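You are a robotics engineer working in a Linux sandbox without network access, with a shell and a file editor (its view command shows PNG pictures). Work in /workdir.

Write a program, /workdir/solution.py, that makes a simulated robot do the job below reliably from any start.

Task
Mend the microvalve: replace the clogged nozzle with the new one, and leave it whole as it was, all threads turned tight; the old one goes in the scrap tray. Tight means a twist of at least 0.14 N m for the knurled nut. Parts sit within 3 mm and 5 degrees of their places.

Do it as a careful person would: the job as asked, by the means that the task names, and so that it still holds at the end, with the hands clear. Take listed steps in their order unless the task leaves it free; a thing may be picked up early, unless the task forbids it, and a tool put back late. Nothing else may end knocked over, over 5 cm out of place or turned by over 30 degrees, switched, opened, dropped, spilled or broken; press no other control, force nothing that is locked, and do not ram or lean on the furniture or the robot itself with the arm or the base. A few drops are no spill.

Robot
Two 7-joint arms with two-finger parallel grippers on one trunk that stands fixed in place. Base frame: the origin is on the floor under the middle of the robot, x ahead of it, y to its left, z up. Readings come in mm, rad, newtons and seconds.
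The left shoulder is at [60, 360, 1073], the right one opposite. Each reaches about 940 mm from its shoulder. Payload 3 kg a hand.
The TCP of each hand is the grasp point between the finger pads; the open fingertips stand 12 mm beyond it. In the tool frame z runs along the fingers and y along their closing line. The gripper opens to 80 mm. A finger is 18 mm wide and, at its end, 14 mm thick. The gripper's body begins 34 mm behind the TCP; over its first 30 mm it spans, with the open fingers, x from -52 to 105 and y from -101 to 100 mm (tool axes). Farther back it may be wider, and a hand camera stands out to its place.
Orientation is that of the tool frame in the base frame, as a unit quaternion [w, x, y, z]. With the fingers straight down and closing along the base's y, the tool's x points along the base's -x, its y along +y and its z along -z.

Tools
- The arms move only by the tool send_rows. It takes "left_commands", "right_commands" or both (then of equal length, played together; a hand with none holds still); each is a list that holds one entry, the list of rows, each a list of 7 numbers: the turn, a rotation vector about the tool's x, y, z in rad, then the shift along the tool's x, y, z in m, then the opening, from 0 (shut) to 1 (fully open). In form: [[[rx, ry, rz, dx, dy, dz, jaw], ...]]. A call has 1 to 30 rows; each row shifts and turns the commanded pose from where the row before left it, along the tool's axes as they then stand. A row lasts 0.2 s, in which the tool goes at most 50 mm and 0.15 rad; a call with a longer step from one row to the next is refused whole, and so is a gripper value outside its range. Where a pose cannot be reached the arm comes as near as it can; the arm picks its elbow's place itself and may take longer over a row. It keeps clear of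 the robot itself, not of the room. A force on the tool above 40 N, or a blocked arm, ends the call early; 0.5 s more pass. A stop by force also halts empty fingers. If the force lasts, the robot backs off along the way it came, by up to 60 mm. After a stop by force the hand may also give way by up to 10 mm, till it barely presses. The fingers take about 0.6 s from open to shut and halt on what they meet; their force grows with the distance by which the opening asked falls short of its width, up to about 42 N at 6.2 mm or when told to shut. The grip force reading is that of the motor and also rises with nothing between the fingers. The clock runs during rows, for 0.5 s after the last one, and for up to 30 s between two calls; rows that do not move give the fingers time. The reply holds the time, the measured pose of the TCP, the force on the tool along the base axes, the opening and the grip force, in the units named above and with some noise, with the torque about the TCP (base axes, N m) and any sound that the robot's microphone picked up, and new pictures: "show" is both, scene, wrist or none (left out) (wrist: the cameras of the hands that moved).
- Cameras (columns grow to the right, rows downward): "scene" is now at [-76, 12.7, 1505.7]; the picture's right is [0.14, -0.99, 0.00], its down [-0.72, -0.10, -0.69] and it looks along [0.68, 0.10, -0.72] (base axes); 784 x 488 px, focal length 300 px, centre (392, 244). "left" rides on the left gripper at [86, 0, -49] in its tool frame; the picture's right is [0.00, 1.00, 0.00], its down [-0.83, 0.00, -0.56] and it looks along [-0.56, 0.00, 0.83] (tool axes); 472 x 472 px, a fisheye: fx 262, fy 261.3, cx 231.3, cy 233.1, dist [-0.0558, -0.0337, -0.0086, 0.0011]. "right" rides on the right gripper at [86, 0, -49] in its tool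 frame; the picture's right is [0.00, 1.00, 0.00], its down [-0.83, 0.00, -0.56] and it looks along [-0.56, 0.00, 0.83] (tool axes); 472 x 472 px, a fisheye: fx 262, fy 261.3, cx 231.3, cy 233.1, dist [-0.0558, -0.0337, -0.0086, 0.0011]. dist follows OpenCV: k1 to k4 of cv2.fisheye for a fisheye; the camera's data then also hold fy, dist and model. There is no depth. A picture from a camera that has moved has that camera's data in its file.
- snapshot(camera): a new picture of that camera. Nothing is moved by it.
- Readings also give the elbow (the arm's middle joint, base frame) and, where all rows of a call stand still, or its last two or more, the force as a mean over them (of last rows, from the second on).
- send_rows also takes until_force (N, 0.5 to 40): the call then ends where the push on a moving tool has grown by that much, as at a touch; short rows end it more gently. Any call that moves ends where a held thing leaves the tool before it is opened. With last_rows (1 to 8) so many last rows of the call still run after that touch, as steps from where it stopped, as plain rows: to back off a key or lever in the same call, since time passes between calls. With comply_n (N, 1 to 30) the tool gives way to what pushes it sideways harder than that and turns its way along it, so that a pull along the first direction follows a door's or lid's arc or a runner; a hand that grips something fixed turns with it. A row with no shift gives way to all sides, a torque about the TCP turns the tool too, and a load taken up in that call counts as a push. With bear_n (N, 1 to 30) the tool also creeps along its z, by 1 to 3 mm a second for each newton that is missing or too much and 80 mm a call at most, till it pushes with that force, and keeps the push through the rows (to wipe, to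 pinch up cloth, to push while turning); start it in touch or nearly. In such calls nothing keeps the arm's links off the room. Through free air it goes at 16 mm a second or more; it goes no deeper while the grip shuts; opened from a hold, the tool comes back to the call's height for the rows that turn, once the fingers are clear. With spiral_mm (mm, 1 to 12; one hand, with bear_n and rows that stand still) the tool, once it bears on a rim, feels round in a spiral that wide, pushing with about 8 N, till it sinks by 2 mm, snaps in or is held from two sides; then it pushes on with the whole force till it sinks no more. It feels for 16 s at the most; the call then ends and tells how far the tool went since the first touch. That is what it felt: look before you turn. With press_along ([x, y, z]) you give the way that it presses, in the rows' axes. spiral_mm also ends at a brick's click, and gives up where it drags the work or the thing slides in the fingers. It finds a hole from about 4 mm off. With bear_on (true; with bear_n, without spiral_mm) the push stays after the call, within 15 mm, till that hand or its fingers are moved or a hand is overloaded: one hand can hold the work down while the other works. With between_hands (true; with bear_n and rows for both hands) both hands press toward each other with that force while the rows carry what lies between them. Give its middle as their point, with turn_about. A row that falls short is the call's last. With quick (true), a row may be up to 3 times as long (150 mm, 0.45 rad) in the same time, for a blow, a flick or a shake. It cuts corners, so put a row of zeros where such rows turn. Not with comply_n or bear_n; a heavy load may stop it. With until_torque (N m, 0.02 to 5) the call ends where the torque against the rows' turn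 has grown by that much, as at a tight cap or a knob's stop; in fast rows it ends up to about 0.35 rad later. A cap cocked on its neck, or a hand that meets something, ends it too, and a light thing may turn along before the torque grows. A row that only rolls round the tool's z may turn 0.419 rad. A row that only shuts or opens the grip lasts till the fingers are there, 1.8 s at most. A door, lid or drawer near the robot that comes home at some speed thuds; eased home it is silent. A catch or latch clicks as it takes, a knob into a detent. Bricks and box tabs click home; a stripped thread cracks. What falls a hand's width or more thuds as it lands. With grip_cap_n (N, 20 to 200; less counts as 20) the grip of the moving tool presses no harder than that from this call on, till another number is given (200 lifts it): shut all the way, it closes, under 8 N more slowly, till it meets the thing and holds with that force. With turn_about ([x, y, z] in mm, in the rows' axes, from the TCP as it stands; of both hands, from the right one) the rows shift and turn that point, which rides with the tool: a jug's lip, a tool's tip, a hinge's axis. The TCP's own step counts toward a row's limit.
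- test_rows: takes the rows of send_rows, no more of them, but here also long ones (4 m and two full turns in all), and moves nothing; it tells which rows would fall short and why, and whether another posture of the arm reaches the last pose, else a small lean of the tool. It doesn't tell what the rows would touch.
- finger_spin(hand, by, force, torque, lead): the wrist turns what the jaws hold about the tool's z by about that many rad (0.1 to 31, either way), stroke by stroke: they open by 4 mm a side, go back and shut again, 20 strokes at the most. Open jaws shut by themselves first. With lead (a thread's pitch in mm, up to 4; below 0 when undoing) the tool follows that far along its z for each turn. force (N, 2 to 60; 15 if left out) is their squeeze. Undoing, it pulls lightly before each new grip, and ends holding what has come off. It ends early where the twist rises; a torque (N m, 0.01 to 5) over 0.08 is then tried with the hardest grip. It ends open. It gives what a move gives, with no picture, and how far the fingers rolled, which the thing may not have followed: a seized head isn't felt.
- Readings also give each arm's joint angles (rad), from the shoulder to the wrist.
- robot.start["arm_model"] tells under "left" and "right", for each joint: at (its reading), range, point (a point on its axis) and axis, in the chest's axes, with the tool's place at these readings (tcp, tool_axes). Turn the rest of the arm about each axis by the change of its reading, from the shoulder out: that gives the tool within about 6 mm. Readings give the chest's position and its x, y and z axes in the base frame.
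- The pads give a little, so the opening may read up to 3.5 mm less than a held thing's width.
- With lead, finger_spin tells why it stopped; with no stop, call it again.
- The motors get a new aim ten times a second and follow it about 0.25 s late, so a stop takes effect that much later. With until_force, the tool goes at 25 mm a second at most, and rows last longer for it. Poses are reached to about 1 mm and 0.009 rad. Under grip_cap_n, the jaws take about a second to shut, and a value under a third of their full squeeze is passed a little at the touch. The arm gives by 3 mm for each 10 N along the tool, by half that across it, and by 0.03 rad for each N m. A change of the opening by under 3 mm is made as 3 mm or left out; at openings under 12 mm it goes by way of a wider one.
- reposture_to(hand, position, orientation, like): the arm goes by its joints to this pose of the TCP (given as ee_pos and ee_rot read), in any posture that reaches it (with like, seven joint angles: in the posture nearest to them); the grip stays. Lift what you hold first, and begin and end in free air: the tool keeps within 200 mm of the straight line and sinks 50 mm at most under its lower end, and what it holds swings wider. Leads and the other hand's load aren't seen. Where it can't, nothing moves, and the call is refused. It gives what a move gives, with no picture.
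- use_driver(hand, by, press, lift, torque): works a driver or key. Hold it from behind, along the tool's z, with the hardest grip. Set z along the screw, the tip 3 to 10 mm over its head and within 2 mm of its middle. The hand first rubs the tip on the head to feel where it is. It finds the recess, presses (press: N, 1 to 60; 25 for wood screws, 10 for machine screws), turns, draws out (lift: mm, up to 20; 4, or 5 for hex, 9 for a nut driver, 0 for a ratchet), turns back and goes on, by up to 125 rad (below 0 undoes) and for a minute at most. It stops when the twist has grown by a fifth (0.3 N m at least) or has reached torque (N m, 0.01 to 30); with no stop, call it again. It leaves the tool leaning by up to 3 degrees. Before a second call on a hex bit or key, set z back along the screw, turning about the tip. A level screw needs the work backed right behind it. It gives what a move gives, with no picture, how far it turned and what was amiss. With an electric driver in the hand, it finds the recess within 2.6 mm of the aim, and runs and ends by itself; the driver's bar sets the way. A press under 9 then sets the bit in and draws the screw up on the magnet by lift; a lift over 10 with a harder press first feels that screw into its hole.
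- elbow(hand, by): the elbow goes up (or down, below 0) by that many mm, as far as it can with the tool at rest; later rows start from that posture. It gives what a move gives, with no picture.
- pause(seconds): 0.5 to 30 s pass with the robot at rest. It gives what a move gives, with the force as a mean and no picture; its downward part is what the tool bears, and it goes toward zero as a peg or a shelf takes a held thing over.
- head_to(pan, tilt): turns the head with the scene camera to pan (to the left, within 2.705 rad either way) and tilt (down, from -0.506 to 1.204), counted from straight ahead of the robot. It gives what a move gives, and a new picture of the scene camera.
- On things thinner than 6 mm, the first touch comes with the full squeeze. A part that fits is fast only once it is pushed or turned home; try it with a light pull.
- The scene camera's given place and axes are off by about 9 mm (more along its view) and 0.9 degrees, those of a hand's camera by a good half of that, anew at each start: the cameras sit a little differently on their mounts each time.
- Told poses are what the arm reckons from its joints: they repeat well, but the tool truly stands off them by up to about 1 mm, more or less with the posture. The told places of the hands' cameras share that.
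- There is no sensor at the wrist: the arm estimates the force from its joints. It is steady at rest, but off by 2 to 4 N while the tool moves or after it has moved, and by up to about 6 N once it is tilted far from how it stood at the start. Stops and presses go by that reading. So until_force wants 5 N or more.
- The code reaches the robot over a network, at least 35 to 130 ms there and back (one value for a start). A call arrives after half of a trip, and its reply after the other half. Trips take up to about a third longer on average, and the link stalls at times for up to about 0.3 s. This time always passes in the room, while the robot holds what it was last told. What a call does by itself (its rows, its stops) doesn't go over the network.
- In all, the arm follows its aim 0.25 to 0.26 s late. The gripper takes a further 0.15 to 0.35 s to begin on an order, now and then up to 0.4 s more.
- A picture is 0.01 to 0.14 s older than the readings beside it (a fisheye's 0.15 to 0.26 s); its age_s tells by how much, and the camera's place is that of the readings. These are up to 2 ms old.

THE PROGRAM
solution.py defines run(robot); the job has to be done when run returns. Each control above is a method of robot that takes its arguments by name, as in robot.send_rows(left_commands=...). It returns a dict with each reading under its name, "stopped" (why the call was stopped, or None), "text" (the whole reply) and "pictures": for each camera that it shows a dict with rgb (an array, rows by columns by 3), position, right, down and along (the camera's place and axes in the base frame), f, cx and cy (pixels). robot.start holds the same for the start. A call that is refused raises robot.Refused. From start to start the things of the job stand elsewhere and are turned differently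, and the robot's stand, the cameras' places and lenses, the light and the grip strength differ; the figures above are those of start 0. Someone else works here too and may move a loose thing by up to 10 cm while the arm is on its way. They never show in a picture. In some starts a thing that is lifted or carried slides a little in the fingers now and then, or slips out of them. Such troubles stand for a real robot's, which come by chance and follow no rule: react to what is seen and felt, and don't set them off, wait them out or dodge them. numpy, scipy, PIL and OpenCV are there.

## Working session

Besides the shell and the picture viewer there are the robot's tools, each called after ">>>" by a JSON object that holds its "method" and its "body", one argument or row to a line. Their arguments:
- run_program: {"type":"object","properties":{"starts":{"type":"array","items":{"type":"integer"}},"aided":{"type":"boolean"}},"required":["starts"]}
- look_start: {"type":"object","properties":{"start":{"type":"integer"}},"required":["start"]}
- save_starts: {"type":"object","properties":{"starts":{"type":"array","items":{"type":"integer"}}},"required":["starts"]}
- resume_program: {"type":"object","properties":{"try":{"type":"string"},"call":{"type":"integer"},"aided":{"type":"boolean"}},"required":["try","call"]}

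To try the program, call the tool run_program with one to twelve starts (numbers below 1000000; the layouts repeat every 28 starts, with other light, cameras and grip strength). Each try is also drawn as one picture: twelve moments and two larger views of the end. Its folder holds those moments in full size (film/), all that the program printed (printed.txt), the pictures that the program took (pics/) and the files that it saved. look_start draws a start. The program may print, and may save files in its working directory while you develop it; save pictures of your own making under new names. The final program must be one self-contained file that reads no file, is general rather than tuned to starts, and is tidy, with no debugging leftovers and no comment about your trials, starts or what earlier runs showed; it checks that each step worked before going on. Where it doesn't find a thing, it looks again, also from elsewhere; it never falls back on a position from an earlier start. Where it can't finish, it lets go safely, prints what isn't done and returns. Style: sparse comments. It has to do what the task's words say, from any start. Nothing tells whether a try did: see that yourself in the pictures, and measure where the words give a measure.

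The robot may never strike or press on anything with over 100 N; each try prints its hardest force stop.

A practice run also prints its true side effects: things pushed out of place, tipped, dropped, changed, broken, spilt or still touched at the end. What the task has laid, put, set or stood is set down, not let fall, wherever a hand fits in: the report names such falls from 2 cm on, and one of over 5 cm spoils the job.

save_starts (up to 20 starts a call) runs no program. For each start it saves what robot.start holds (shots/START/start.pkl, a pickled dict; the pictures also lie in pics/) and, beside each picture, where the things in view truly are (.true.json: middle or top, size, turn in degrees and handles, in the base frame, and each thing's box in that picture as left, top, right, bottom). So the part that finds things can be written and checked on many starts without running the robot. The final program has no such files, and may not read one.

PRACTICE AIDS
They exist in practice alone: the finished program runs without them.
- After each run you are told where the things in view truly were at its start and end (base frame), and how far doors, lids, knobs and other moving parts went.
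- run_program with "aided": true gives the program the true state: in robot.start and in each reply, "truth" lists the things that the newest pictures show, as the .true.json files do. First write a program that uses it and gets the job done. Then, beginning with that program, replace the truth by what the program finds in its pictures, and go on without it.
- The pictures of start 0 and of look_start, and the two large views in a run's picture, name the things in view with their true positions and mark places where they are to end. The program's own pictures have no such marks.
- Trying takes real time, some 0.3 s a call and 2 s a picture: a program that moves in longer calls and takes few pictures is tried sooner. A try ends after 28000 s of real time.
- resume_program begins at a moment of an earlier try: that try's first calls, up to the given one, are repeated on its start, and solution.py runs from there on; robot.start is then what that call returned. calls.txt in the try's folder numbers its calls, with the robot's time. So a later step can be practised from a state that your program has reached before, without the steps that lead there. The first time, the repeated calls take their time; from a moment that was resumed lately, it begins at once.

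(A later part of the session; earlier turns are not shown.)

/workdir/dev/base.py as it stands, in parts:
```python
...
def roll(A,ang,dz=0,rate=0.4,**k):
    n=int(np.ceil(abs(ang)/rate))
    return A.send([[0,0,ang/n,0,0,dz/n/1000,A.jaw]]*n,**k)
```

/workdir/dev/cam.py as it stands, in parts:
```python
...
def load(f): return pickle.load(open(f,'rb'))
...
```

View /workdir/a.png

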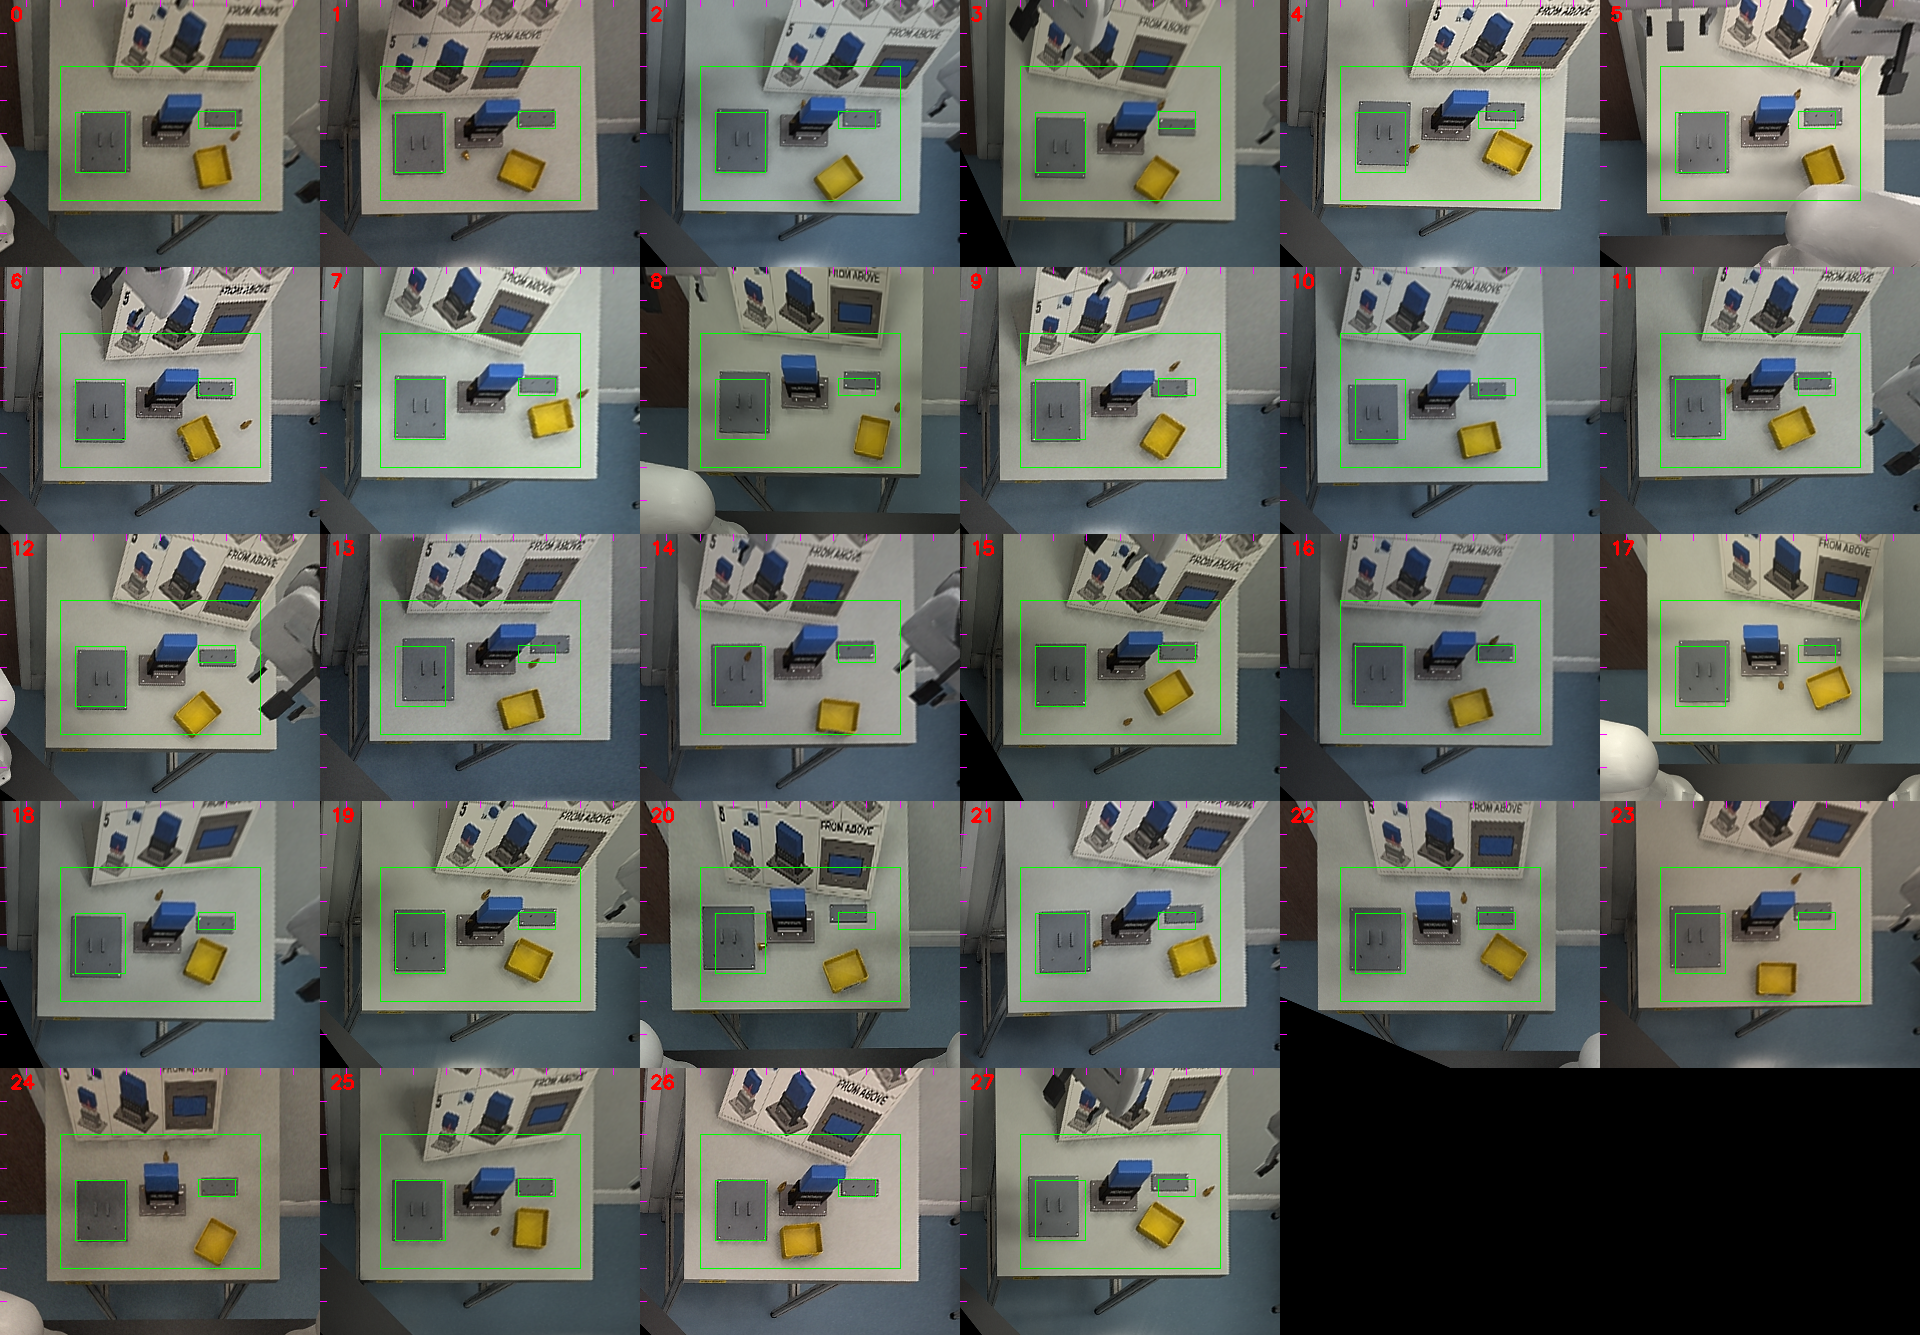

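```bash
mkdir -p /workdir/src; cd /workdir; cat > t.py <<'E'
import sys,json,glob; sys.path.insert(0,'dev')
from cam import *
def norm(rgb):
    a=rgb.astype(np.float32); g=a.mean(2); sat=(a.max(2)-a.min(2))/(g+1)
    m=(sat<.35)&(g>np.percentile(g[g>12],50))
    return a/np.median(a[m],0), np.median(a[m],0)
def feats(a):
    r,g,b=a[...,0],a[...,1],a[...,2]
    return np.stack([(r-g)/(r+g+.1),(g-b)/(g+b+.1),a.mean(-1)],-1)
def show(tag,a,sel):
    f=feats(a)[sel]; print(tag,len(f),*[np.percentile(f[:,i],[5,50,95]).round(2) for i in range(3)])
for f,pts in [('runs/011_start24/g0.pkl',{'brass':(215,305,243,365)}),('runs/011_start24/t0.pkl',{'old':(212,320,238,360),'tray':(100,290,140,330),'pad':(272,335,288,368)}),
   ('runs/011_start24/d1.pkl',{'old':(212,320,238,370)}),('runs/013_start24/p1.pkl',{'red':(195,275,260,380)}),('runs/005_start24/h3.pkl',{'blue':(190,220,270,400)}),('runs/004_start24/v0.pkl',{'blue':(160,200,290,280),'plate':(355,120,400,220),'base':(170,140,280,148),'table':(150,40,300,110)})]:
    d=load(f); a,w=norm(d['rgb']); print(f,w)
    for k,(x0,y0,x1,y1) in pts.items():
        s=np.zeros(a.shape[:2],bool); s[y0:y1,x0:x1]=1; show('  '+k,a,s)
W=[]
for s in range(0,28,2):
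    st=load(f'shots/{s}/start.pkl')
    for c in ('scene','left','right'):
        a,w=norm(st['pictures'][c]['rgb']); o=''
        for t in json.load(open(f'shots/{s}/pics/000_{c}.true.json'))['things']:
            if t['name'] in('nozzle hood','scrap tray','nozzle') and 'box' in t:
                x0,y0,x1,y1=t['box']; f=feats(a[max(y0,0):y1,max(x0,0):x1]).reshape(-1,3)
                if not len(f): continue
                k=np.argsort(-abs(f[:,1]))[:max(3,len(f)//4)]
                o+=f" {t['name'][-4:]}{np.median(f[k],0).round(2)}"
        print(s,c[0],w.round(),o)
E
python3 t.py
```

```text
runs/011_start24/g0.pkl [103.  98.  88.]
  brass 1680 [0.11 0.15 0.23] [0.26 0.49 0.64] [0.21 0.37 0.59]
runs/011_start24/t0.pkl [120. 115. 102.]
  old 1040 [0.19 0.23 0.26] [0.24 0.34 0.5 ] [0.07 0.13 0.15]
  tray 1600 [0.11 0.12 0.14] [0.6  0.73 0.79] [0.27 0.35 0.45]
  pad 528 [0.01 0.04 0.06] [-0.01  0.06  0.11] [0.2  0.22 0.23]
runs/011_start24/d1.pkl [135. 128. 114.]
  old 1300 [0.13 0.15 0.19] [0.19 0.25 0.28] [0.06 0.15 0.18]
runs/013_start24/p1.pkl [144. 137. 122.]
  red 6825 [0.41 0.55 0.62] [0.02 0.08 0.14] [0.1  0.15 0.28]
runs/005_start24/h3.pkl [132. 125. 112.]
  blue 14400 [-0.25 -0.22 -0.1 ] [-0.29 -0.26 -0.19] [0.24 0.42 0.46]
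runs/004_start24/v0.pkl [140. 133. 118.]
  blue 10400 [-0.24 -0.2  -0.14] [-0.28 -0.26 -0.24] [0.41 0.44 0.48]
  plate 4500 [-0.02 -0.02 -0.01] [-0.05 -0.04 -0.04] [0.53 0.63 0.7 ]
  base 880 [0.02 0.03 0.04] [-0.03 -0.02 -0.01] [0.52 0.68 0.83]
  table 10500 [-0.  0.  0.] [-0.01 -0.    0.  ] [0.86 0.95 1.05]
0 s [138. 132. 119.]  hood[-0.24 -0.27  0.66] tray[0.09 0.7  0.74]
0 l [127. 122. 106.]  zzle[0.14 0.3  0.52] hood[-0.23 -0.29  0.75] tray[0.1  0.56 0.64]
0 r [128. 130. 121.]  zzle[0.16 0.42 0.52] hood[-0.23 -0.26  0.6 ] tray[0.1  0.68 0.9 ]
2 s [133. 141. 142.]  hood[-0.24 -0.27  0.73] tray[0.11 0.64 0.52]
2 l [165. 166. 158.]  zzle[0.13 0.36 0.42] hood[-0.2  -0.25  0.74] tray[0.1  0.55 0.54]
2 r [148. 151. 146.]  hood[-0.24 -0.27  0.64] tray[0.1  0.55 0.6 ]
4 s [162. 162. 154.]  zzle[0.16 0.42 0.33] hood[-0.23 -0.27  0.71] tray[0.11 0.67 0.58]
4 l [135. 131. 117.]  zzle[0.12 0.28 0.39] hood[-0.18 -0.26  0.76] tray[0.09 0.52 0.78]
4 r [125. 128. 123.]  zzle[0.13 0.31 0.51] hood[-0.24 -0.27  0.66] tray[0.1  0.59 0.76]
6 s [162. 160. 154.]  zzle[0.14 0.4  0.39] hood[-0.24 -0.27  0.67] tray[0.1  0.65 0.53]
6 l [166. 162. 152.]  zzle[0.11 0.27 0.6 ] hood[-0.22 -0.27  0.72] tray[0.11 0.59 0.5 ]
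6 r [149. 150. 145.]  zzle[0.15 0.4  0.55] hood[-0.24 -0.26  0.6 ] tray[0.1  0.63 0.79]
8 s [127. 130. 117.]  zzle[0.15 0.36 0.44] hood[-0.26 -0.28  0.71] tray[0.1  0.7  0.67]
8 l [132. 138. 123.]  zzle[0.12 0.31 0.46] hood[-0.26 -0.29  0.72] tray[0.09 0.46 0.69]
8 r [116. 119. 105.]  zzle[0.12 0.43 0.61] hood[-0.28 -0.3   0.7 ] tray[0.1  0.52 0.75]
10 s [136. 144. 145.]  hood[-0.24 -0.28  0.71] tray[0.1  0.65 0.75]
10 l [113. 115. 111.]  zzle[0.14 0.39 0.41] hood[-0.24 -0.28  0.71] tray[0.1  0.58 0.49]
10 r [128. 131. 130.]  zzle[0.13 0.34 0.45] hood[-0.25 -0.28  0.65] tray[0.1  0.59 0.82]
12 s [148. 147. 138.]  hood[-0.24 -0.27  0.73] tray[0.1  0.72 0.62]
12 l [151. 151. 139.]  zzle[0.15 0.41 0.37] hood[-0.24 -0.28  0.72] tray[0.1  0.57 0.57]
12 r [122. 126. 121.]  hood[-0.23 -0.27  0.6 ] tray[0.11 0.71 0.83]
14 s [141. 141. 140.]  zzle[0.14 0.28 0.27] hood[-0.24 -0.27  0.67] tray[0.09 0.59 0.77]
14 l [146. 149. 144.]  zzle[0.14 0.4  0.33] hood[-0.22 -0.26  0.67] tray[0.09 0.54 0.51]
14 r [129. 129. 125.]  zzle[0.14 0.35 0.31] hood[-0.23 -0.27  0.59] tray[0.1  0.58 0.81]
16 s [127. 131. 132.]  zzle[0.12 0.25 0.33] hood[-0.23 -0.27  0.59] tray[0.1  0.59 0.73]
16 l [118. 127. 130.]  zzle[0.13 0.33 0.42] hood[-0.18 -0.26  0.66] tray[0.1  0.54 0.51]
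16 r [127. 138. 142.]  zzle[0.15 0.37 0.37] hood[-0.22 -0.26  0.5 ] tray[0.1  0.5  0.81]
18 s [142. 145. 139.]  zzle[0.12 0.29 0.36] hood[-0.25 -0.28  0.64] tray[0.09 0.66 0.72]
18 l [132. 137. 128.]  zzle[0.13 0.35 0.45] hood[-0.21 -0.27  0.75] tray[0.09 0.46 0.8 ]
18 r [133. 142. 136.]  hood[-0.24 -0.27  0.57] tray[0.11 0.7  0.82]
20 s [129. 132. 123.]  zzle[0.12 0.53 0.33] hood[-0.25 -0.29  0.71] tray[0.11 0.64 0.69]
20 l [147. 145. 134.]  zzle[0.11 0.32 0.74] hood[-0.24 -0.28  0.69] tray[0.06 0.24 0.61]
20 r [140. 139. 126.]  zzle[0.11 0.25 0.51] hood[-0.26 -0.29  0.69] tray[0.09 0.49 0.8 ]
22 s [148. 148. 140.]  zzle[0.14 0.37 0.4 ] hood[-0.25 -0.28  0.64] tray[0.1  0.63 0.63]
22 l [149. 141. 128.]  zzle[0.13 0.36 0.46] hood[-0.24 -0.28  0.73] tray[0.08 0.45 0.74]
22 r [137. 138. 128.]  zzle[0.15 0.37 0.53] hood[-0.24 -0.28  0.7 ] tray[0.1  0.51 0.72]
24 s [134. 125. 111.]  zzle[0.13 0.36 0.42] hood[-0.25 -0.29  0.66] tray[0.1  0.64 0.7 ]
24 l [131. 124. 109.]  zzle[0.14 0.38 0.46] hood[-0.24 -0.29  0.7 ] tray[0.09 0.53 0.75]
24 r [152. 147. 132.]  zzle[0.14 0.33 0.45] hood[-0.23 -0.28  0.64] tray[0.09 0.54 0.76]
26 s [161. 152. 144.]  zzle[0.16 0.45 0.29] hood[-0.23 -0.27  0.66] tray[0.1  0.65 0.59]
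26 l [147. 140. 127.]  zzle[0.15 0.42 0.39] hood[-0.22 -0.28  0.63] tray[0.1  0.58 0.57]
26 r [123. 120. 109.]  zzle[0.15 0.31 0.36] hood[-0.23 -0.28  0.65] tray[0.1  0.55 0.77]
```

```bash
cd /workdir; cat > src/10_geometry.py <<'E'
"""Replaces the clogged nozzle of the microvalve. Lengths are in mm, angles in degrees."""
import itertools

import cv2
import numpy as np
from scipy.ndimage import map_coordinates
from scipy.optimize import least_squares
from scipy.spatial.transform import Rotation

X, Y, Z = np.eye(3)
FINGERS_DOWN = np.diag([-1.0, 1.0, -1.0])


class Trouble(Exception):
    """A step that cannot be finished."""


# ---------------------------------------------------------------- geometry

def unit(v):
    return v / (np.linalg.norm(v, axis=-1, keepdims=True) + 1e-12)


def wrap(angle, period=360):
    return (angle + period / 2) % period - period / 2


def bearing(v):
    return np.degrees(np.arctan2(v[..., 1], v[..., 0]))


def angle_between(a, b):
    return np.degrees(np.arccos(np.clip(np.sum(unit(a) * unit(b), -1), -1, 1)))


def turn(rotvec):
    return Rotation.from_rotvec(rotvec, degrees=True).as_matrix()


def swing(a, b):
    """The least rotation that takes direction a to direction b."""
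    axis = np.cross(a, b)
    if np.linalg.norm(axis) < 1e-9:
        axis = np.cross(a, X if abs(a[0]) < 0.5 else Y)
    return turn(unit(axis) * angle_between(a, b))


def pose(p=(0, 0, 0), R=np.eye(3)):
    T = np.eye(4)
    T[:3, :3], T[:3, 3] = R, p
    return T


def shifted(T, by):
    T = np.array(T)
    T[..., :3, 3] += by
    return T


def nudged(T, x):
    """T shifted by x[:3] and turned about its own origin by x[3:]."""
    return pose(T[:3, 3] + x[:3], turn(x[3:6]) @ T[:3, :3])


def apply(T, points):
    return np.asarray(points, float) @ T[:3, :3].T + T[:3, 3]


inv = np.linalg.inv


def hand_axes(heading, pitch=0.0):
    """Tool axes with the camera facing heading and the fingers leaning that way by pitch."""
    return turn(Z * heading) @ turn(-Y * pitch) @ FINGERS_DOWN


class Boxes:
    """Oriented boxes, each a pose and three half sizes."""

    def __init__(self, poses, halves):
        self.T, self.half = np.reshape(poses, (-1, 4, 4)), np.reshape(halves, (-1, 3))

    @staticmethod
    def spanning(*spans):
        spans = np.array(spans, float).reshape(-1, 3, 2)
        return Boxes([pose(c) for c in spans.mean(2)], np.abs(np.diff(spans, axis=2)) / 2)

    def at(self, T):
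        return Boxes(T @ self.T, self.half)

    def __add__(self, other):
        return Boxes(np.concatenate([self.T, other.T]), np.concatenate([self.half, other.half]))

    def distance(self, points):
        local = np.einsum('nmi,mij->nmj', np.reshape(points, (-1, 1, 3)) - self.T[:, :3, 3], self.T[:, :3, :3])
        return np.linalg.norm(np.maximum(np.abs(local) - self.half, 0), axis=2).min(1, initial=1e3)

    def hit(self, origin, rays, grow=0.0):
        """Distance along each ray to the first box."""
        depth = np.full(len(rays), np.inf)
        for T, half in zip(self.T, self.half + grow):
            start, step = (origin - T[:3, 3]) @ T[:3, :3], rays @ T[:3, :3] + 1e-12
            a, b = (-half - start) / step, (half - start) / step
            near, far = np.minimum(a, b).max(1), np.maximum(a, b).min(1)
            depth = np.where((near < far) & (far > 0), np.minimum(depth, near), depth)
        return depth

    def clearance(self, poses, others, enough=30.0):
        """Least gap (by separating axes) to the others, with these boxes carried to each of the poses."""
        poses = np.reshape(poses, (-1, 4, 4))
        mine = poses[:, None] @ self.T
        offset = mine[:, :, None, :3, 3] - others.T[:, :3, 3]
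        outside = np.abs(np.einsum('nabi,bij->nabj', offset, others.T[:, :3, :3], optimize=True)) - others.half
        n, a, b = np.nonzero(outside.max(3) - np.linalg.norm(self.half, axis=1)[:, None] < enough)
        axes, ha, hb = mine[n, a, :3, :3], self.half[a], others.half[b]
        R = axes.transpose(0, 2, 1) @ others.T[b, :3, :3]
        t, size = np.einsum('ki,kij->kj', offset[n, a, b], axes), np.abs(R)
        gap = np.maximum((np.abs(t) - ha - np.einsum('kij,kj->ki', size, hb)).max(1),
                         (outside[n, a, b] - np.einsum('kij,ki->kj', size, ha)).max(1))
        for i, j in itertools.product(range(3), repeat=2):
            i1, i2, j1, j2 = (i + 1) % 3, (i + 2) % 3, (j + 1) % 3, (j + 2) % 3
            apart = (np.abs(t[:, i2] * R[:, i1, j] - t[:, i1] * R[:, i2, j])
                     - ha[:, i1] * size[:, i2, j] - ha[:, i2] * size[:, i1, j]
                     - hb[:, j1] * size[:, i, j2] - hb[:, j2] * size[:, i, j1])
            length = np.hypot(R[:, i1, j], R[:, i2, j])
            gap = np.where(length > 0.02, np.maximum(gap, apart / (length + 1e-9)), gap)
        least = np.full(len(poses), enough)
        np.minimum.at(least, n, gap)
        return least


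NOTHING = Boxes([], [])


def ring(radius, z, sides=16, phase=0.0):
    a = np.radians(phase + np.arange(sides) * 360 / sides)
    return np.column_stack([radius * np.cos(a), radius * np.sin(a), np.full(sides, float(z))])


def rounded(half_x, half_y, radius, z):
    corner = ring(radius, z, 12, 15)
    return corner + np.sign(corner) * [half_x - radius, half_y - radius, 0]
E
cat > src/20_vision.py <<'E'


# ---------------------------------------------------------------- pictures

class View:
    """A picture, white-balanced on the bench, with its camera's geometry."""

    def __init__(self, picture, arm=None, fingers=NOTHING):
        self.lens, self.arm, self.fingers = picture, arm, fingers
        self.told = pose(picture['position'], np.column_stack([picture[k] for k in ('right', 'down', 'along')]))
        rgb = picture['rgb'].astype(np.float32)
        level = rgb.mean(2)
        pale = (np.ptp(rgb, axis=2) < 0.35 * level) & (level >= np.median(level[level > 12]))
        self.rgb = rgb / np.median(rgb[pale], axis=0)
        r, g, b = cv2.GaussianBlur(self.rgb, (0, 0), 0.7).transpose(2, 0, 1)
        self.red, self.yellow, self.level = (r - g) / (r + g + 0.1), (g - b) / (g + b + 0.1), (r + g + b) / 3

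    @property
    def T(self):
        return self.told @ self.arm.mount if self.arm else self.told

    @property
    def eye(self):
        return self.T[:3, 3]

    def bend(self, theta):
        return theta * np.polyval([*self.lens['dist'][::-1], 1], theta ** 2)

    def project(self, points):
        lens, P = self.lens, apply(inv(self.T), points)
        r = np.hypot(P[..., 0], P[..., 1]) + 1e-9
        theta = np.minimum(np.arctan2(r, P[..., 2]), 1.15)
        scale = (self.bend(theta) if 'dist' in lens else np.tan(theta)) / r
        return P[..., :2] * scale[..., None] * [lens['f'], lens.get('fy', lens['f'])] + [lens['cx'], lens['cy']]

    def own_rays(self, pixels):
        lens = self.lens
        xy = (np.asarray(pixels, float) - [lens['cx'], lens['cy']]) / [lens['f'], lens.get('fy', lens['f'])]
        r = np.linalg.norm(xy, axis=-1, keepdims=True) + 1e-9
        table = np.linspace(0, 1.15, 400)
        theta = np.interp(r, self.bend(table), table) if 'dist' in lens else np.arctan(r)
        return np.concatenate([xy / r * np.sin(theta), np.cos(theta)], axis=-1)

    def rays(self, pixels):
        return self.own_rays(pixels) @ self.T[:3, :3].T

    def on_level(self, pixels, z):
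        rays = self.rays(pixels)
        return self.eye + rays * (z - self.eye[2]) / np.minimum(rays[..., 2:], -1e-3)

    def inside(self, pixels):
        pixels = np.asarray(pixels)
        h, w = self.level.shape
        within = np.all((pixels > 3) & (pixels < [w - 4, h - 4]), axis=-1)
        if 'dist' in self.lens:
            within &= np.linalg.norm(pixels - [self.lens['cx'], self.lens['cy']], axis=-1) < 0.9 * self.lens['f']
        return within

    def sample(self, image, pixels):
        return map_coordinates(image, np.moveaxis(pixels[..., ::-1], -1, 0), order=1, mode='nearest')

    def blobs(self, mask, least=12):
        """Pixel lists of the connected patches of a mask."""
        count, labels, stats, _ = cv2.connectedComponentsWithStats(mask.astype(np.uint8))
        return [np.argwhere(labels == i)[:, ::-1] for i in range(1, count) if stats[i, cv2.CC_STAT_AREA] >= least]

    def outline(self, blob, tint):
        """Sub-pixel points on a blob's rim, where the linear tint falls off most."""
        mask = np.zeros(self.level.shape, np.uint8)
        mask[blob[:, 1], blob[:, 0]] = 1
        rim = max(cv2.findContours(mask, cv2.RETR_EXTERNAL, cv2.CHAIN_APPROX_NONE)[0], key=len)[:, 0].astype(float)
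        along = unit(np.roll(rim, -3, 0) - np.roll(rim, 3, 0))
        keep = slice(None, None, max(1, len(rim) // 120))
        rim, out = rim[keep], np.column_stack([-along[:, 1], along[:, 0]])[keep]
        steps = np.arange(-3.5, 3.6, 0.5)
        profile = self.sample(self.rgb @ np.array(tint, np.float32), rim[:, None] + out[:, None] * steps[:, None])
        fall = profile[:, :-2] - profile[:, 2:]
        weight = np.maximum(fall - 0.5 * fall.max(1, keepdims=True), 0) + 1e-9
        rim = rim + out * (weight @ steps[1:-1] / weight.sum(1))[:, None]
        return rim[self.inside(rim) & (fall.max(1) > 0)]


def off_silhouette(pieces, T, camera, rays):
    """Signed distance of camera rays from the silhouette of convex pieces at pose T, in mm at the thing."""
    local = inv(camera) @ T
    reach = np.linalg.norm(local[:3, 3])
    ahead = local[:3, 3] / reach
    side = unit(np.array([ahead[2], 0, -ahead[0]]))
    frame = np.column_stack([side, np.cross(ahead, side), ahead])
    seen = rays @ frame
    seen = reach * seen[:, :2] / np.maximum(seen[:, 2:], 0.05)
    off = np.full(len(rays), np.inf)
    for piece in pieces:
        corners = apply(local, piece) @ frame
        corners = reach * corners[:, :2] / np.maximum(corners[:, 2:], 1)
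        hull = corners[cv2.convexHull(corners.astype(np.float32), returnPoints=False)[:, 0]]
        normal = unit((np.roll(hull, -1, 0) - hull)[:, ::-1] * [1, -1])
        off = np.minimum(off, (seen @ normal.T - np.sum(hull * normal, 1)).max(1))
    return off
E
cat > dev/core.py <<'E'
import glob,pickle,sys
import numpy as np
from PIL import Image
np.set_printoptions(precision=2, suppress=True, linewidth=170)
for _f in sorted(glob.glob('/workdir/src/[1-9]*.py')): exec(compile(open(_f).read(),_f,'exec'))
def load(f): return pickle.load(open(f,'rb'))
class FakeArm:
    def __init__(s): s.mount=np.eye(4)
def draw_boxes(im,view,B,sc,col=(0,255,0),off=(0,0)):
    for T,h in zip(B.T,B.half):
        C=np.array(list(itertools.product([-1,1],repeat=3)))
        for i in range(8):
            for j in range(i):
                if abs(C[i]-C[j]).sum()==2:
                    P=apply(T,np.linspace(C[i]*h,C[j]*h,12)); px=(view.project(P)-off+.5)*sc-.5
                    cv2.polylines(im,[(px*16).astype(np.int32)],False,col,1,cv2.LINE_AA,4)
def big(view,sc,crop=None,g=.7):
    a=view.lens['rgb']
    if crop: a=a[crop[1]:crop[3],crop[0]:crop[2]]
    return cv2.resize((255*(a/255.)**g).astype(np.uint8),None,fx=sc,fy=sc,interpolation=cv2.INTER_CUBIC)
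def dots(im,px,sc,col=(255,0,255),off=(0,0)):
    for p in (np.asarray(px)-off+.5)*sc-.5: cv2.circle(im,tuple((p*16).astype(int).tolist()),16,col,-1,cv2.LINE_AA,4)
def save(ims,cols,name='/workdir/a.png',flip=True):
    H=max(i.shape[0] for i in ims);W=max(i.shape[1] for i in ims)
    ims=[np.pad(i[::-1,::-1] if flip else i,((0,H-i.shape[0]),(0,W-i.shape[1]),(0,0))) for i in ims]
    while len(ims)%cols: ims.append(np.zeros_like(ims[0]))
    Image.fromarray(np.vstack([np.hstack(ims[i:i+cols]) for i in range(0,len(ims),cols)])).save(name)
E
cat > t.py <<'E'
exec(open('/workdir/dev/core.py').read())
A=FakeArm()
fs=['runs/004_start24/'+n+'.pkl' for n in 'v-90 v-45 v0 v45 v90 p0 q0 p1 q1'.split()]
V=[View(load(f),A) for f in fs]
H=pose((523,40,802),turn(Z*-90))
rims=[]
for v in V:
    bl=v.blobs(v.yellow<-.14,100); c=v.project(H[:3,3])
    b=min(bl,key=lambda b:np.linalg.norm(b-c,axis=1).min())
    rims.append(v.outline(b,(-1,0,1)))
def hood(x): 
    hx,hy,r,ct=45+x[0],17+x[1],3+x[2],2+x[3]
    return [np.vstack([rounded(hx,hy,r,-24+x[4]),rounded(hx,hy,r,24-ct+x[5]),rounded(hx-.3*ct,hy-.3*ct,r,24-.3*ct+x[5]),rounded(hx-ct,hy-ct,r,24+x[5])])]
def res(x,free):
    M=nudged(np.eye(4),x[:6]); T=nudged(H,np.array([x[6],x[7],0,0,0,x[8]])); o=[]
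    for v,r in zip(V,rims): 
        o.append(off_silhouette(hood(x[9:15]),T,v.told@M,v.own_rays(r))*262/np.linalg.norm(v.eye-T[:3,3])-x[15])
    if free==2: return o
    return np.concatenate(o+[x[9:]*[3,3,.1,.1,1,1,1]])
s=least_squares(res,np.zeros(16),args=(1,),loss='cauchy',f_scale=3); s=least_squares(res,s.x,args=(1,),loss='cauchy',f_scale=.5)
print(s.x); print([(round(np.median(abs(o)),2),round(np.median(o),2)) for o in res(s.x,2)])
A.mount=nudged(np.eye(4),s.x[:6]); ims=[]
for v,r,o in list(zip(V,rims,res(s.x,2)))[:6]:
    im=big(v,2,(100,100,400,360)); dots(im,r[abs(o)<.5],2,(0,255,0),(100,100)); dots(im,r[o>.5],2,(255,0,0),(100,100));dots(im,r[o<-.5],2,(255,255,0),(100,100)); ims.append(im)
save(ims,3)
E
time python3 t.py
```

```text
[  3.22 -36.1   50.67   0.38  -0.33   0.06  -1.22   0.48  -0.02  -0.05  -0.16   2.1   -0.53 -60.5  -61.76   0.07]
[(np.float64(0.16), np.float64(-0.01)), (np.float64(0.31), np.float64(-0.05)), (np.float64(0.35), np.float64(-0.2)), (np.float64(0.25), np.float64(0.07)), (np.float64(0.18), np.float64(-0.06)), (np.float64(0.28), np.float64(0.03)), (np.float64(0.3), np.float64(0.21)), (np.float64(89.21), np.float64(89.21)), (np.float64(0.32), np.float64(-0.27))]
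real	0m3.110s
user	0m3.654s
sys	0m0.280s
```

View /workdir/a.png

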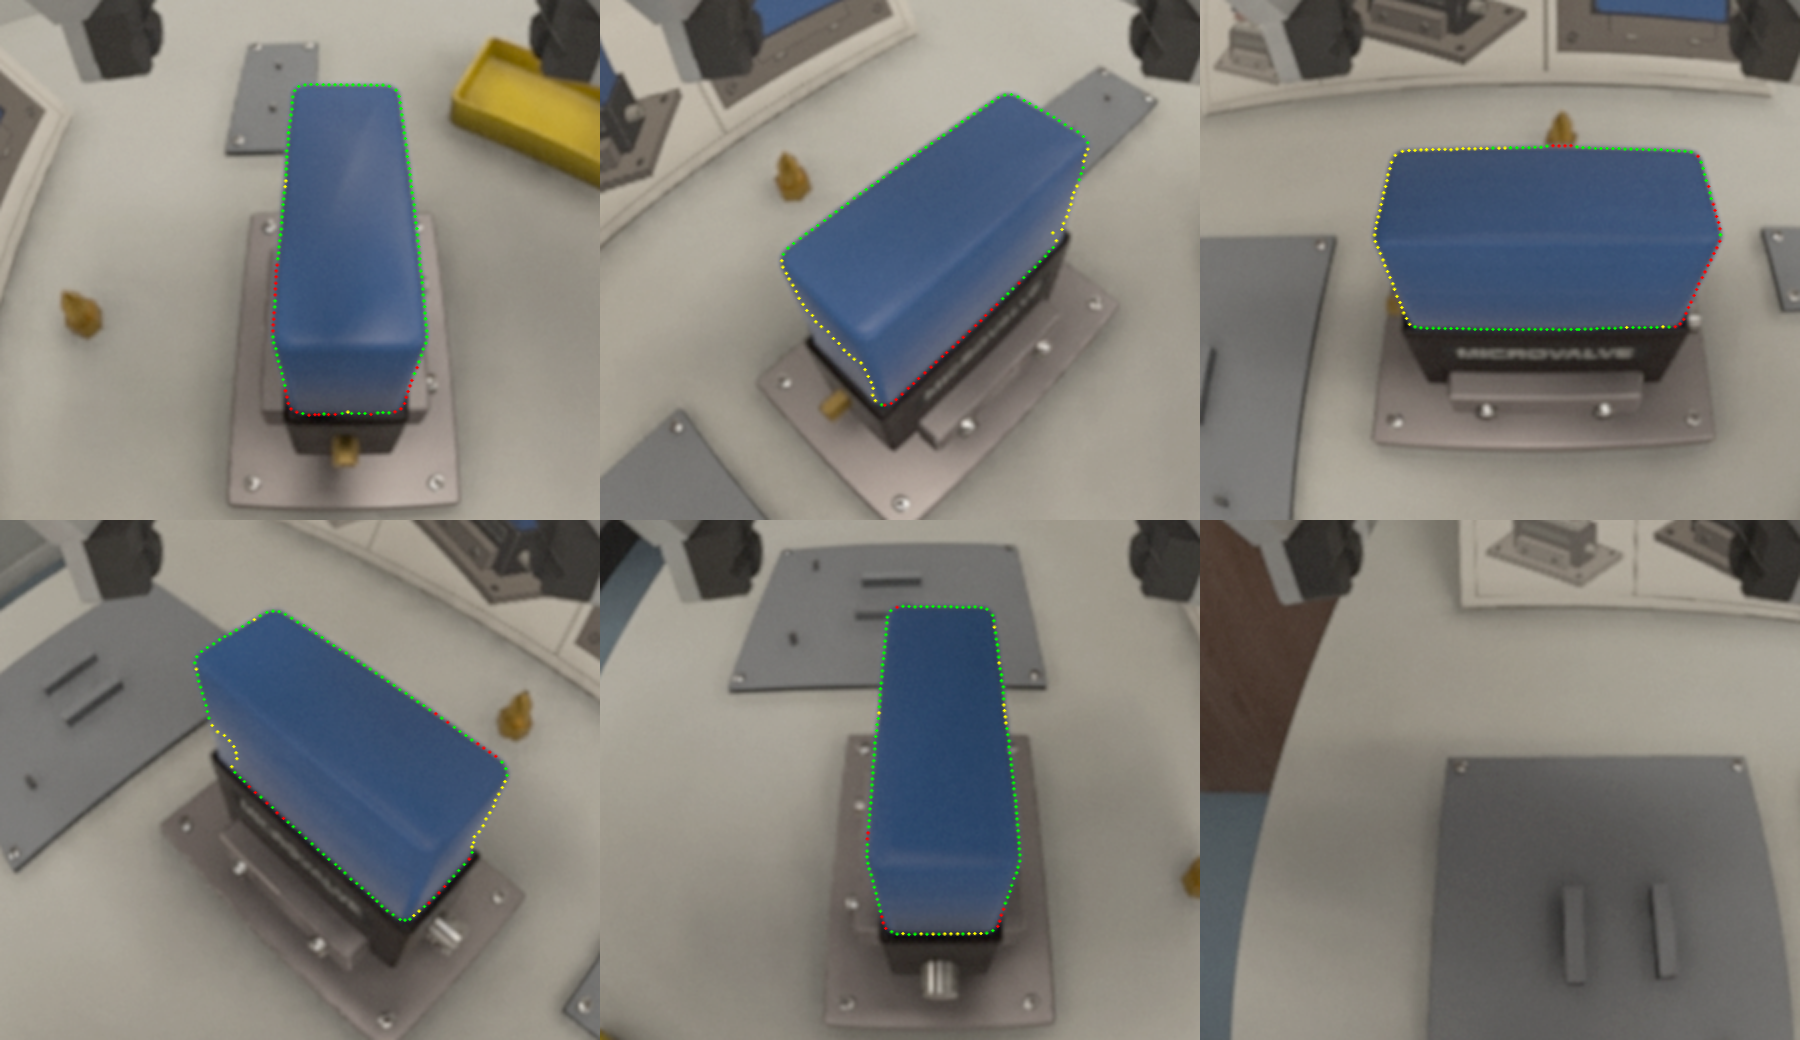

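```bash
cd /workdir; cat > t.py <<'E'
exec(open('/workdir/dev/core.py').read())
A=FakeArm()
fs=['runs/004_start24/'+n+'.pkl' for n in 'v-90 v-45 v0 v45 v90 p0 q0 q1'.split()]+['runs/005_start24/h0.pkl']
V=[View(load(f),A) for f in fs]
H=pose((523,40,802),turn(Z*-90))
rims=[]
for v in V:
    bl=v.blobs(v.yellow<-.12,100); c=v.project(H[:3,3])
    b=min(bl,key=lambda b:np.linalg.norm(b-c,axis=1).min())
    rims.append(v.outline(b,(-1,0,1)))
def hood(x): 
    hx,hy,r,ct=45+x[0],17+x[1],3+x[2],2+x[3]
    return [np.vstack([rounded(hx,hy,r,-24+x[4]),rounded(hx,hy,r,24-ct),rounded(hx-.3*ct,hy-.3*ct,r,24-.3*ct),rounded(hx-ct,hy-ct,r,24)])]
def res(x,free):
    M=nudged(np.eye(4),x[:6]); T=nudged(H,np.array([x[6],x[7],0,0,0,x[8]])); o=[]
    for v,r in zip(V,rims): 
        o.append(off_silhouette(hood(x[9:15]),T,v.told@M,v.own_rays(r))*262/np.linalg.norm(v.eye-T[:3,3])-x[15])
    if free==2: return o
    return np.concatenate(o+[x[9:]*[.1,.1,.1,.1,.1,1,.1]])
s=least_squares(res,np.zeros(16),args=(1,),loss='cauchy',f_scale=3); s=least_squares(res,s.x,args=(1,),loss='cauchy',f_scale=.5)
print(s.x); print([(float(round(np.median(abs(o)),2)),float(round(np.median(o),2))) for o in res(s.x,2)])
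A.mount=nudged(np.eye(4),s.x[:6]); W=pose((523+s.x[6],40+s.x[7],720),turn(Z*(-90+s.x[8])))
pickle.dump((A.mount,W),open('dev/cal24.pkl','wb'))
B=Boxes.spanning((-70,70,-45,45,0,8),(-47,47,-18,18,8,58),(-61,-47,-4,4,36,44),(47,59,-6,6,34,46),(-35,35,-31,-18,8,22),(-35,35,18,31,8,22),(-42,42,-13,13,58,66),(-33,-27,-3,3,66,97),(27,33,-3,3,66,97),
 (-255,-105,-118,62,0,6),(-202,-194,-48,-8,6,14),(-166,-158,-48,-8,6,14),(-222,-218,-85,-81,6,13),(-142,-138,-85,-81,6,13),(115,225,15,65,0,6),(145.5,149.5,38,42,6,13),(190.5,194.5,38,42,6,13)).at(W)
ims=[]
for f,c in [('011_start24/e0',(80,130,380,390)),('011_start24/e1',(80,80,380,340)),('011_start24/d1',(80,90,380,350)),('010_start24/c0',(80,100,380,360)),('004_start24/p1',(60,60,360,320)),('004_start24/q1',(80,100,380,360))]:
    v=View(load(f'runs/{f}.pkl'),A); im=big(v,2,c); draw_boxes(im,v,B,2,off=c[:2]); ims.append(im)
save(ims,3)
E
time python3 t.py
```

```text
[ 2.7  -2.36 -0.3   0.05 -0.14  0.13 -1.22  0.58  0.03 -0.27 -0.33  1.39 -0.43  1.31  0.    0.26]
[(0.22, 0.04), (0.36, -0.16), (0.53, -0.31), (0.34, 0.18), (0.22, -0.03), (0.26, -0.06), (0.21, 0.17), (0.27, -0.17), (0.33, 0.06)]
real	0m2.957s
user	0m3.712s
sys	0m0.109s
```

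View /workdir/a.png

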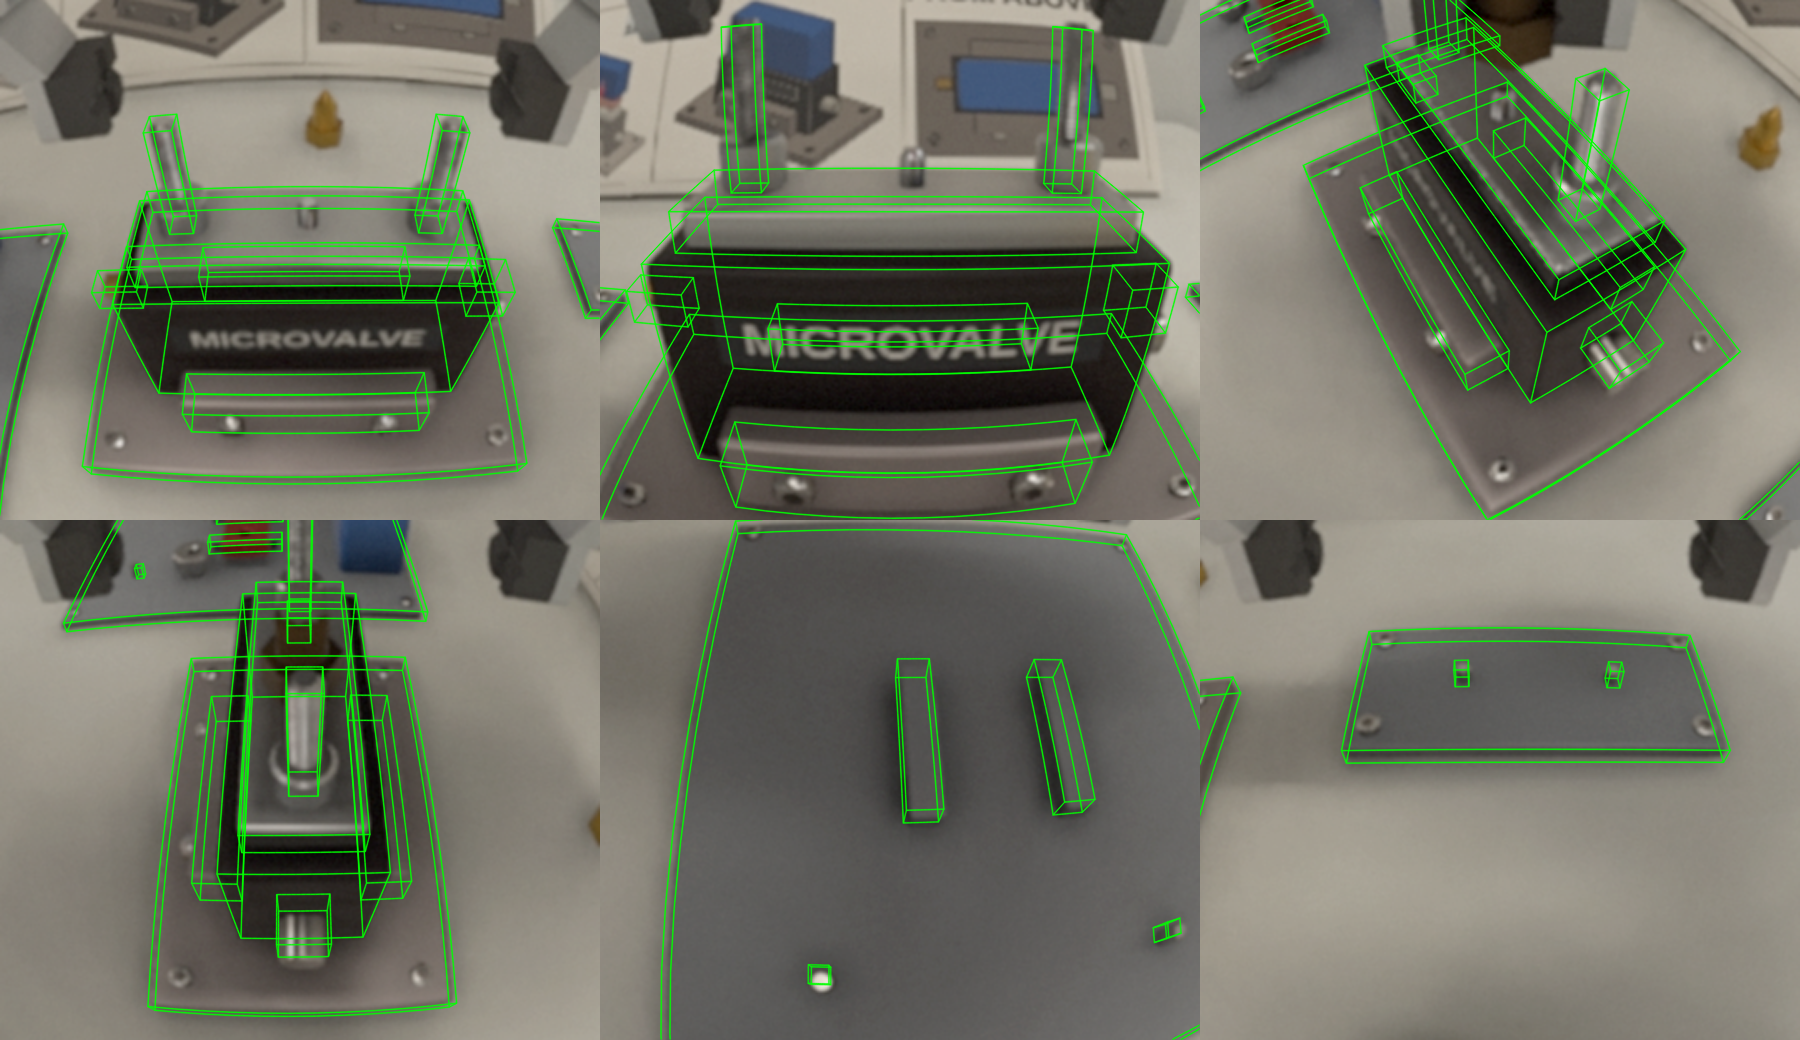

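```bash
cd /workdir; cat > t.py <<'E'
exec(open('/workdir/dev/core.py').read())
A=FakeArm(); A.mount,W=load('dev/cal24.pkl')
fs=['runs/011_start24/'+n+'.pkl' for n in 'g0 g1 g2 e0 e1'.split()]+['runs/005_start24/h0.pkl','runs/010_start24/b0.pkl']
V=[View(load(f),A) for f in fs]
N=pose((644,29.5,720),turn(Z*-106))
rims=[]
for v in V:
    bl=v.blobs((v.yellow>.15)&(v.red>.03),30); c=v.project(N[:3,3]+Z*8)
    b=min(bl,key=lambda b:np.linalg.norm(b-c,axis=1).min())
    rims.append(v.outline(b,(1,0,-1)))
def noz(x):
    R=(17+x[0])/3**.5
    return [np.vstack([ring(R,0,6,30),ring(R,10+x[1],6,30)]),np.vstack([ring(5.75+x[2],5),ring(5.75+x[2],20+x[3]),ring(1+x[4],29+x[5])])]
def res(x,free):
    T=nudged(N,np.array([x[0],x[1],0,0,0,x[2]])); o=[]
    for v,r in zip(V,rims): o.append(off_silhouette(noz(x[3:9]),T,v.T,v.own_rays(r))*262/np.linalg.norm(v.eye-T[:3,3])-x[9])
    return o if free==2 else np.concatenate(o+[x[3:]*.1])
s=least_squares(res,np.zeros(10),args=(1,),loss='cauchy',f_scale=3); s=least_squares(res,s.x,args=(1,),loss='cauchy',f_scale=.5)
print(s.x); print([(float(round(np.median(abs(o)),2)),float(round(np.median(o),2))) for o in res(s.x,2)])
ims=[]
for v,r,o in list(zip(V,rims,res(s.x,2)))[:6]:
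    c=v.project(N[:3,3]+Z*12).astype(int); cr=(c[0]-45,c[1]-45,c[0]+45,c[1]+45)
    im=big(v,5,cr); dots(im,r[abs(o)<.5],5,(0,255,0),cr[:2]); dots(im,r[o>.5],5,(255,0,0),cr[:2]);dots(im,r[o<-.5],5,(255,255,0),cr[:2]); ims.append(im)
for f in '010_start24/n10a 010_start24/n10d 010_start24/n70d 014_start24/n01 014_start24/n11 014_start24/n13'.split():
    v=View(load(f'runs/{f}.pkl'),A); cr=(180,295,270,385); ims.append(big(v,5,cr))
save(ims,4)
E
time python3 t.py
```

```text
[-0.65  0.03 -0.82 -0.36  1.4   0.02  1.86 -0.04  0.64 -0.8 ]
[(0.45, -0.03), (0.7, 0.1), (2.33, 0.32), (0.21, 0.02), (143.02, 143.02), (1.38, -0.35), (0.75, -0.29)]
real	0m3.970s
user	0m3.938s
sys	0m0.109s
```

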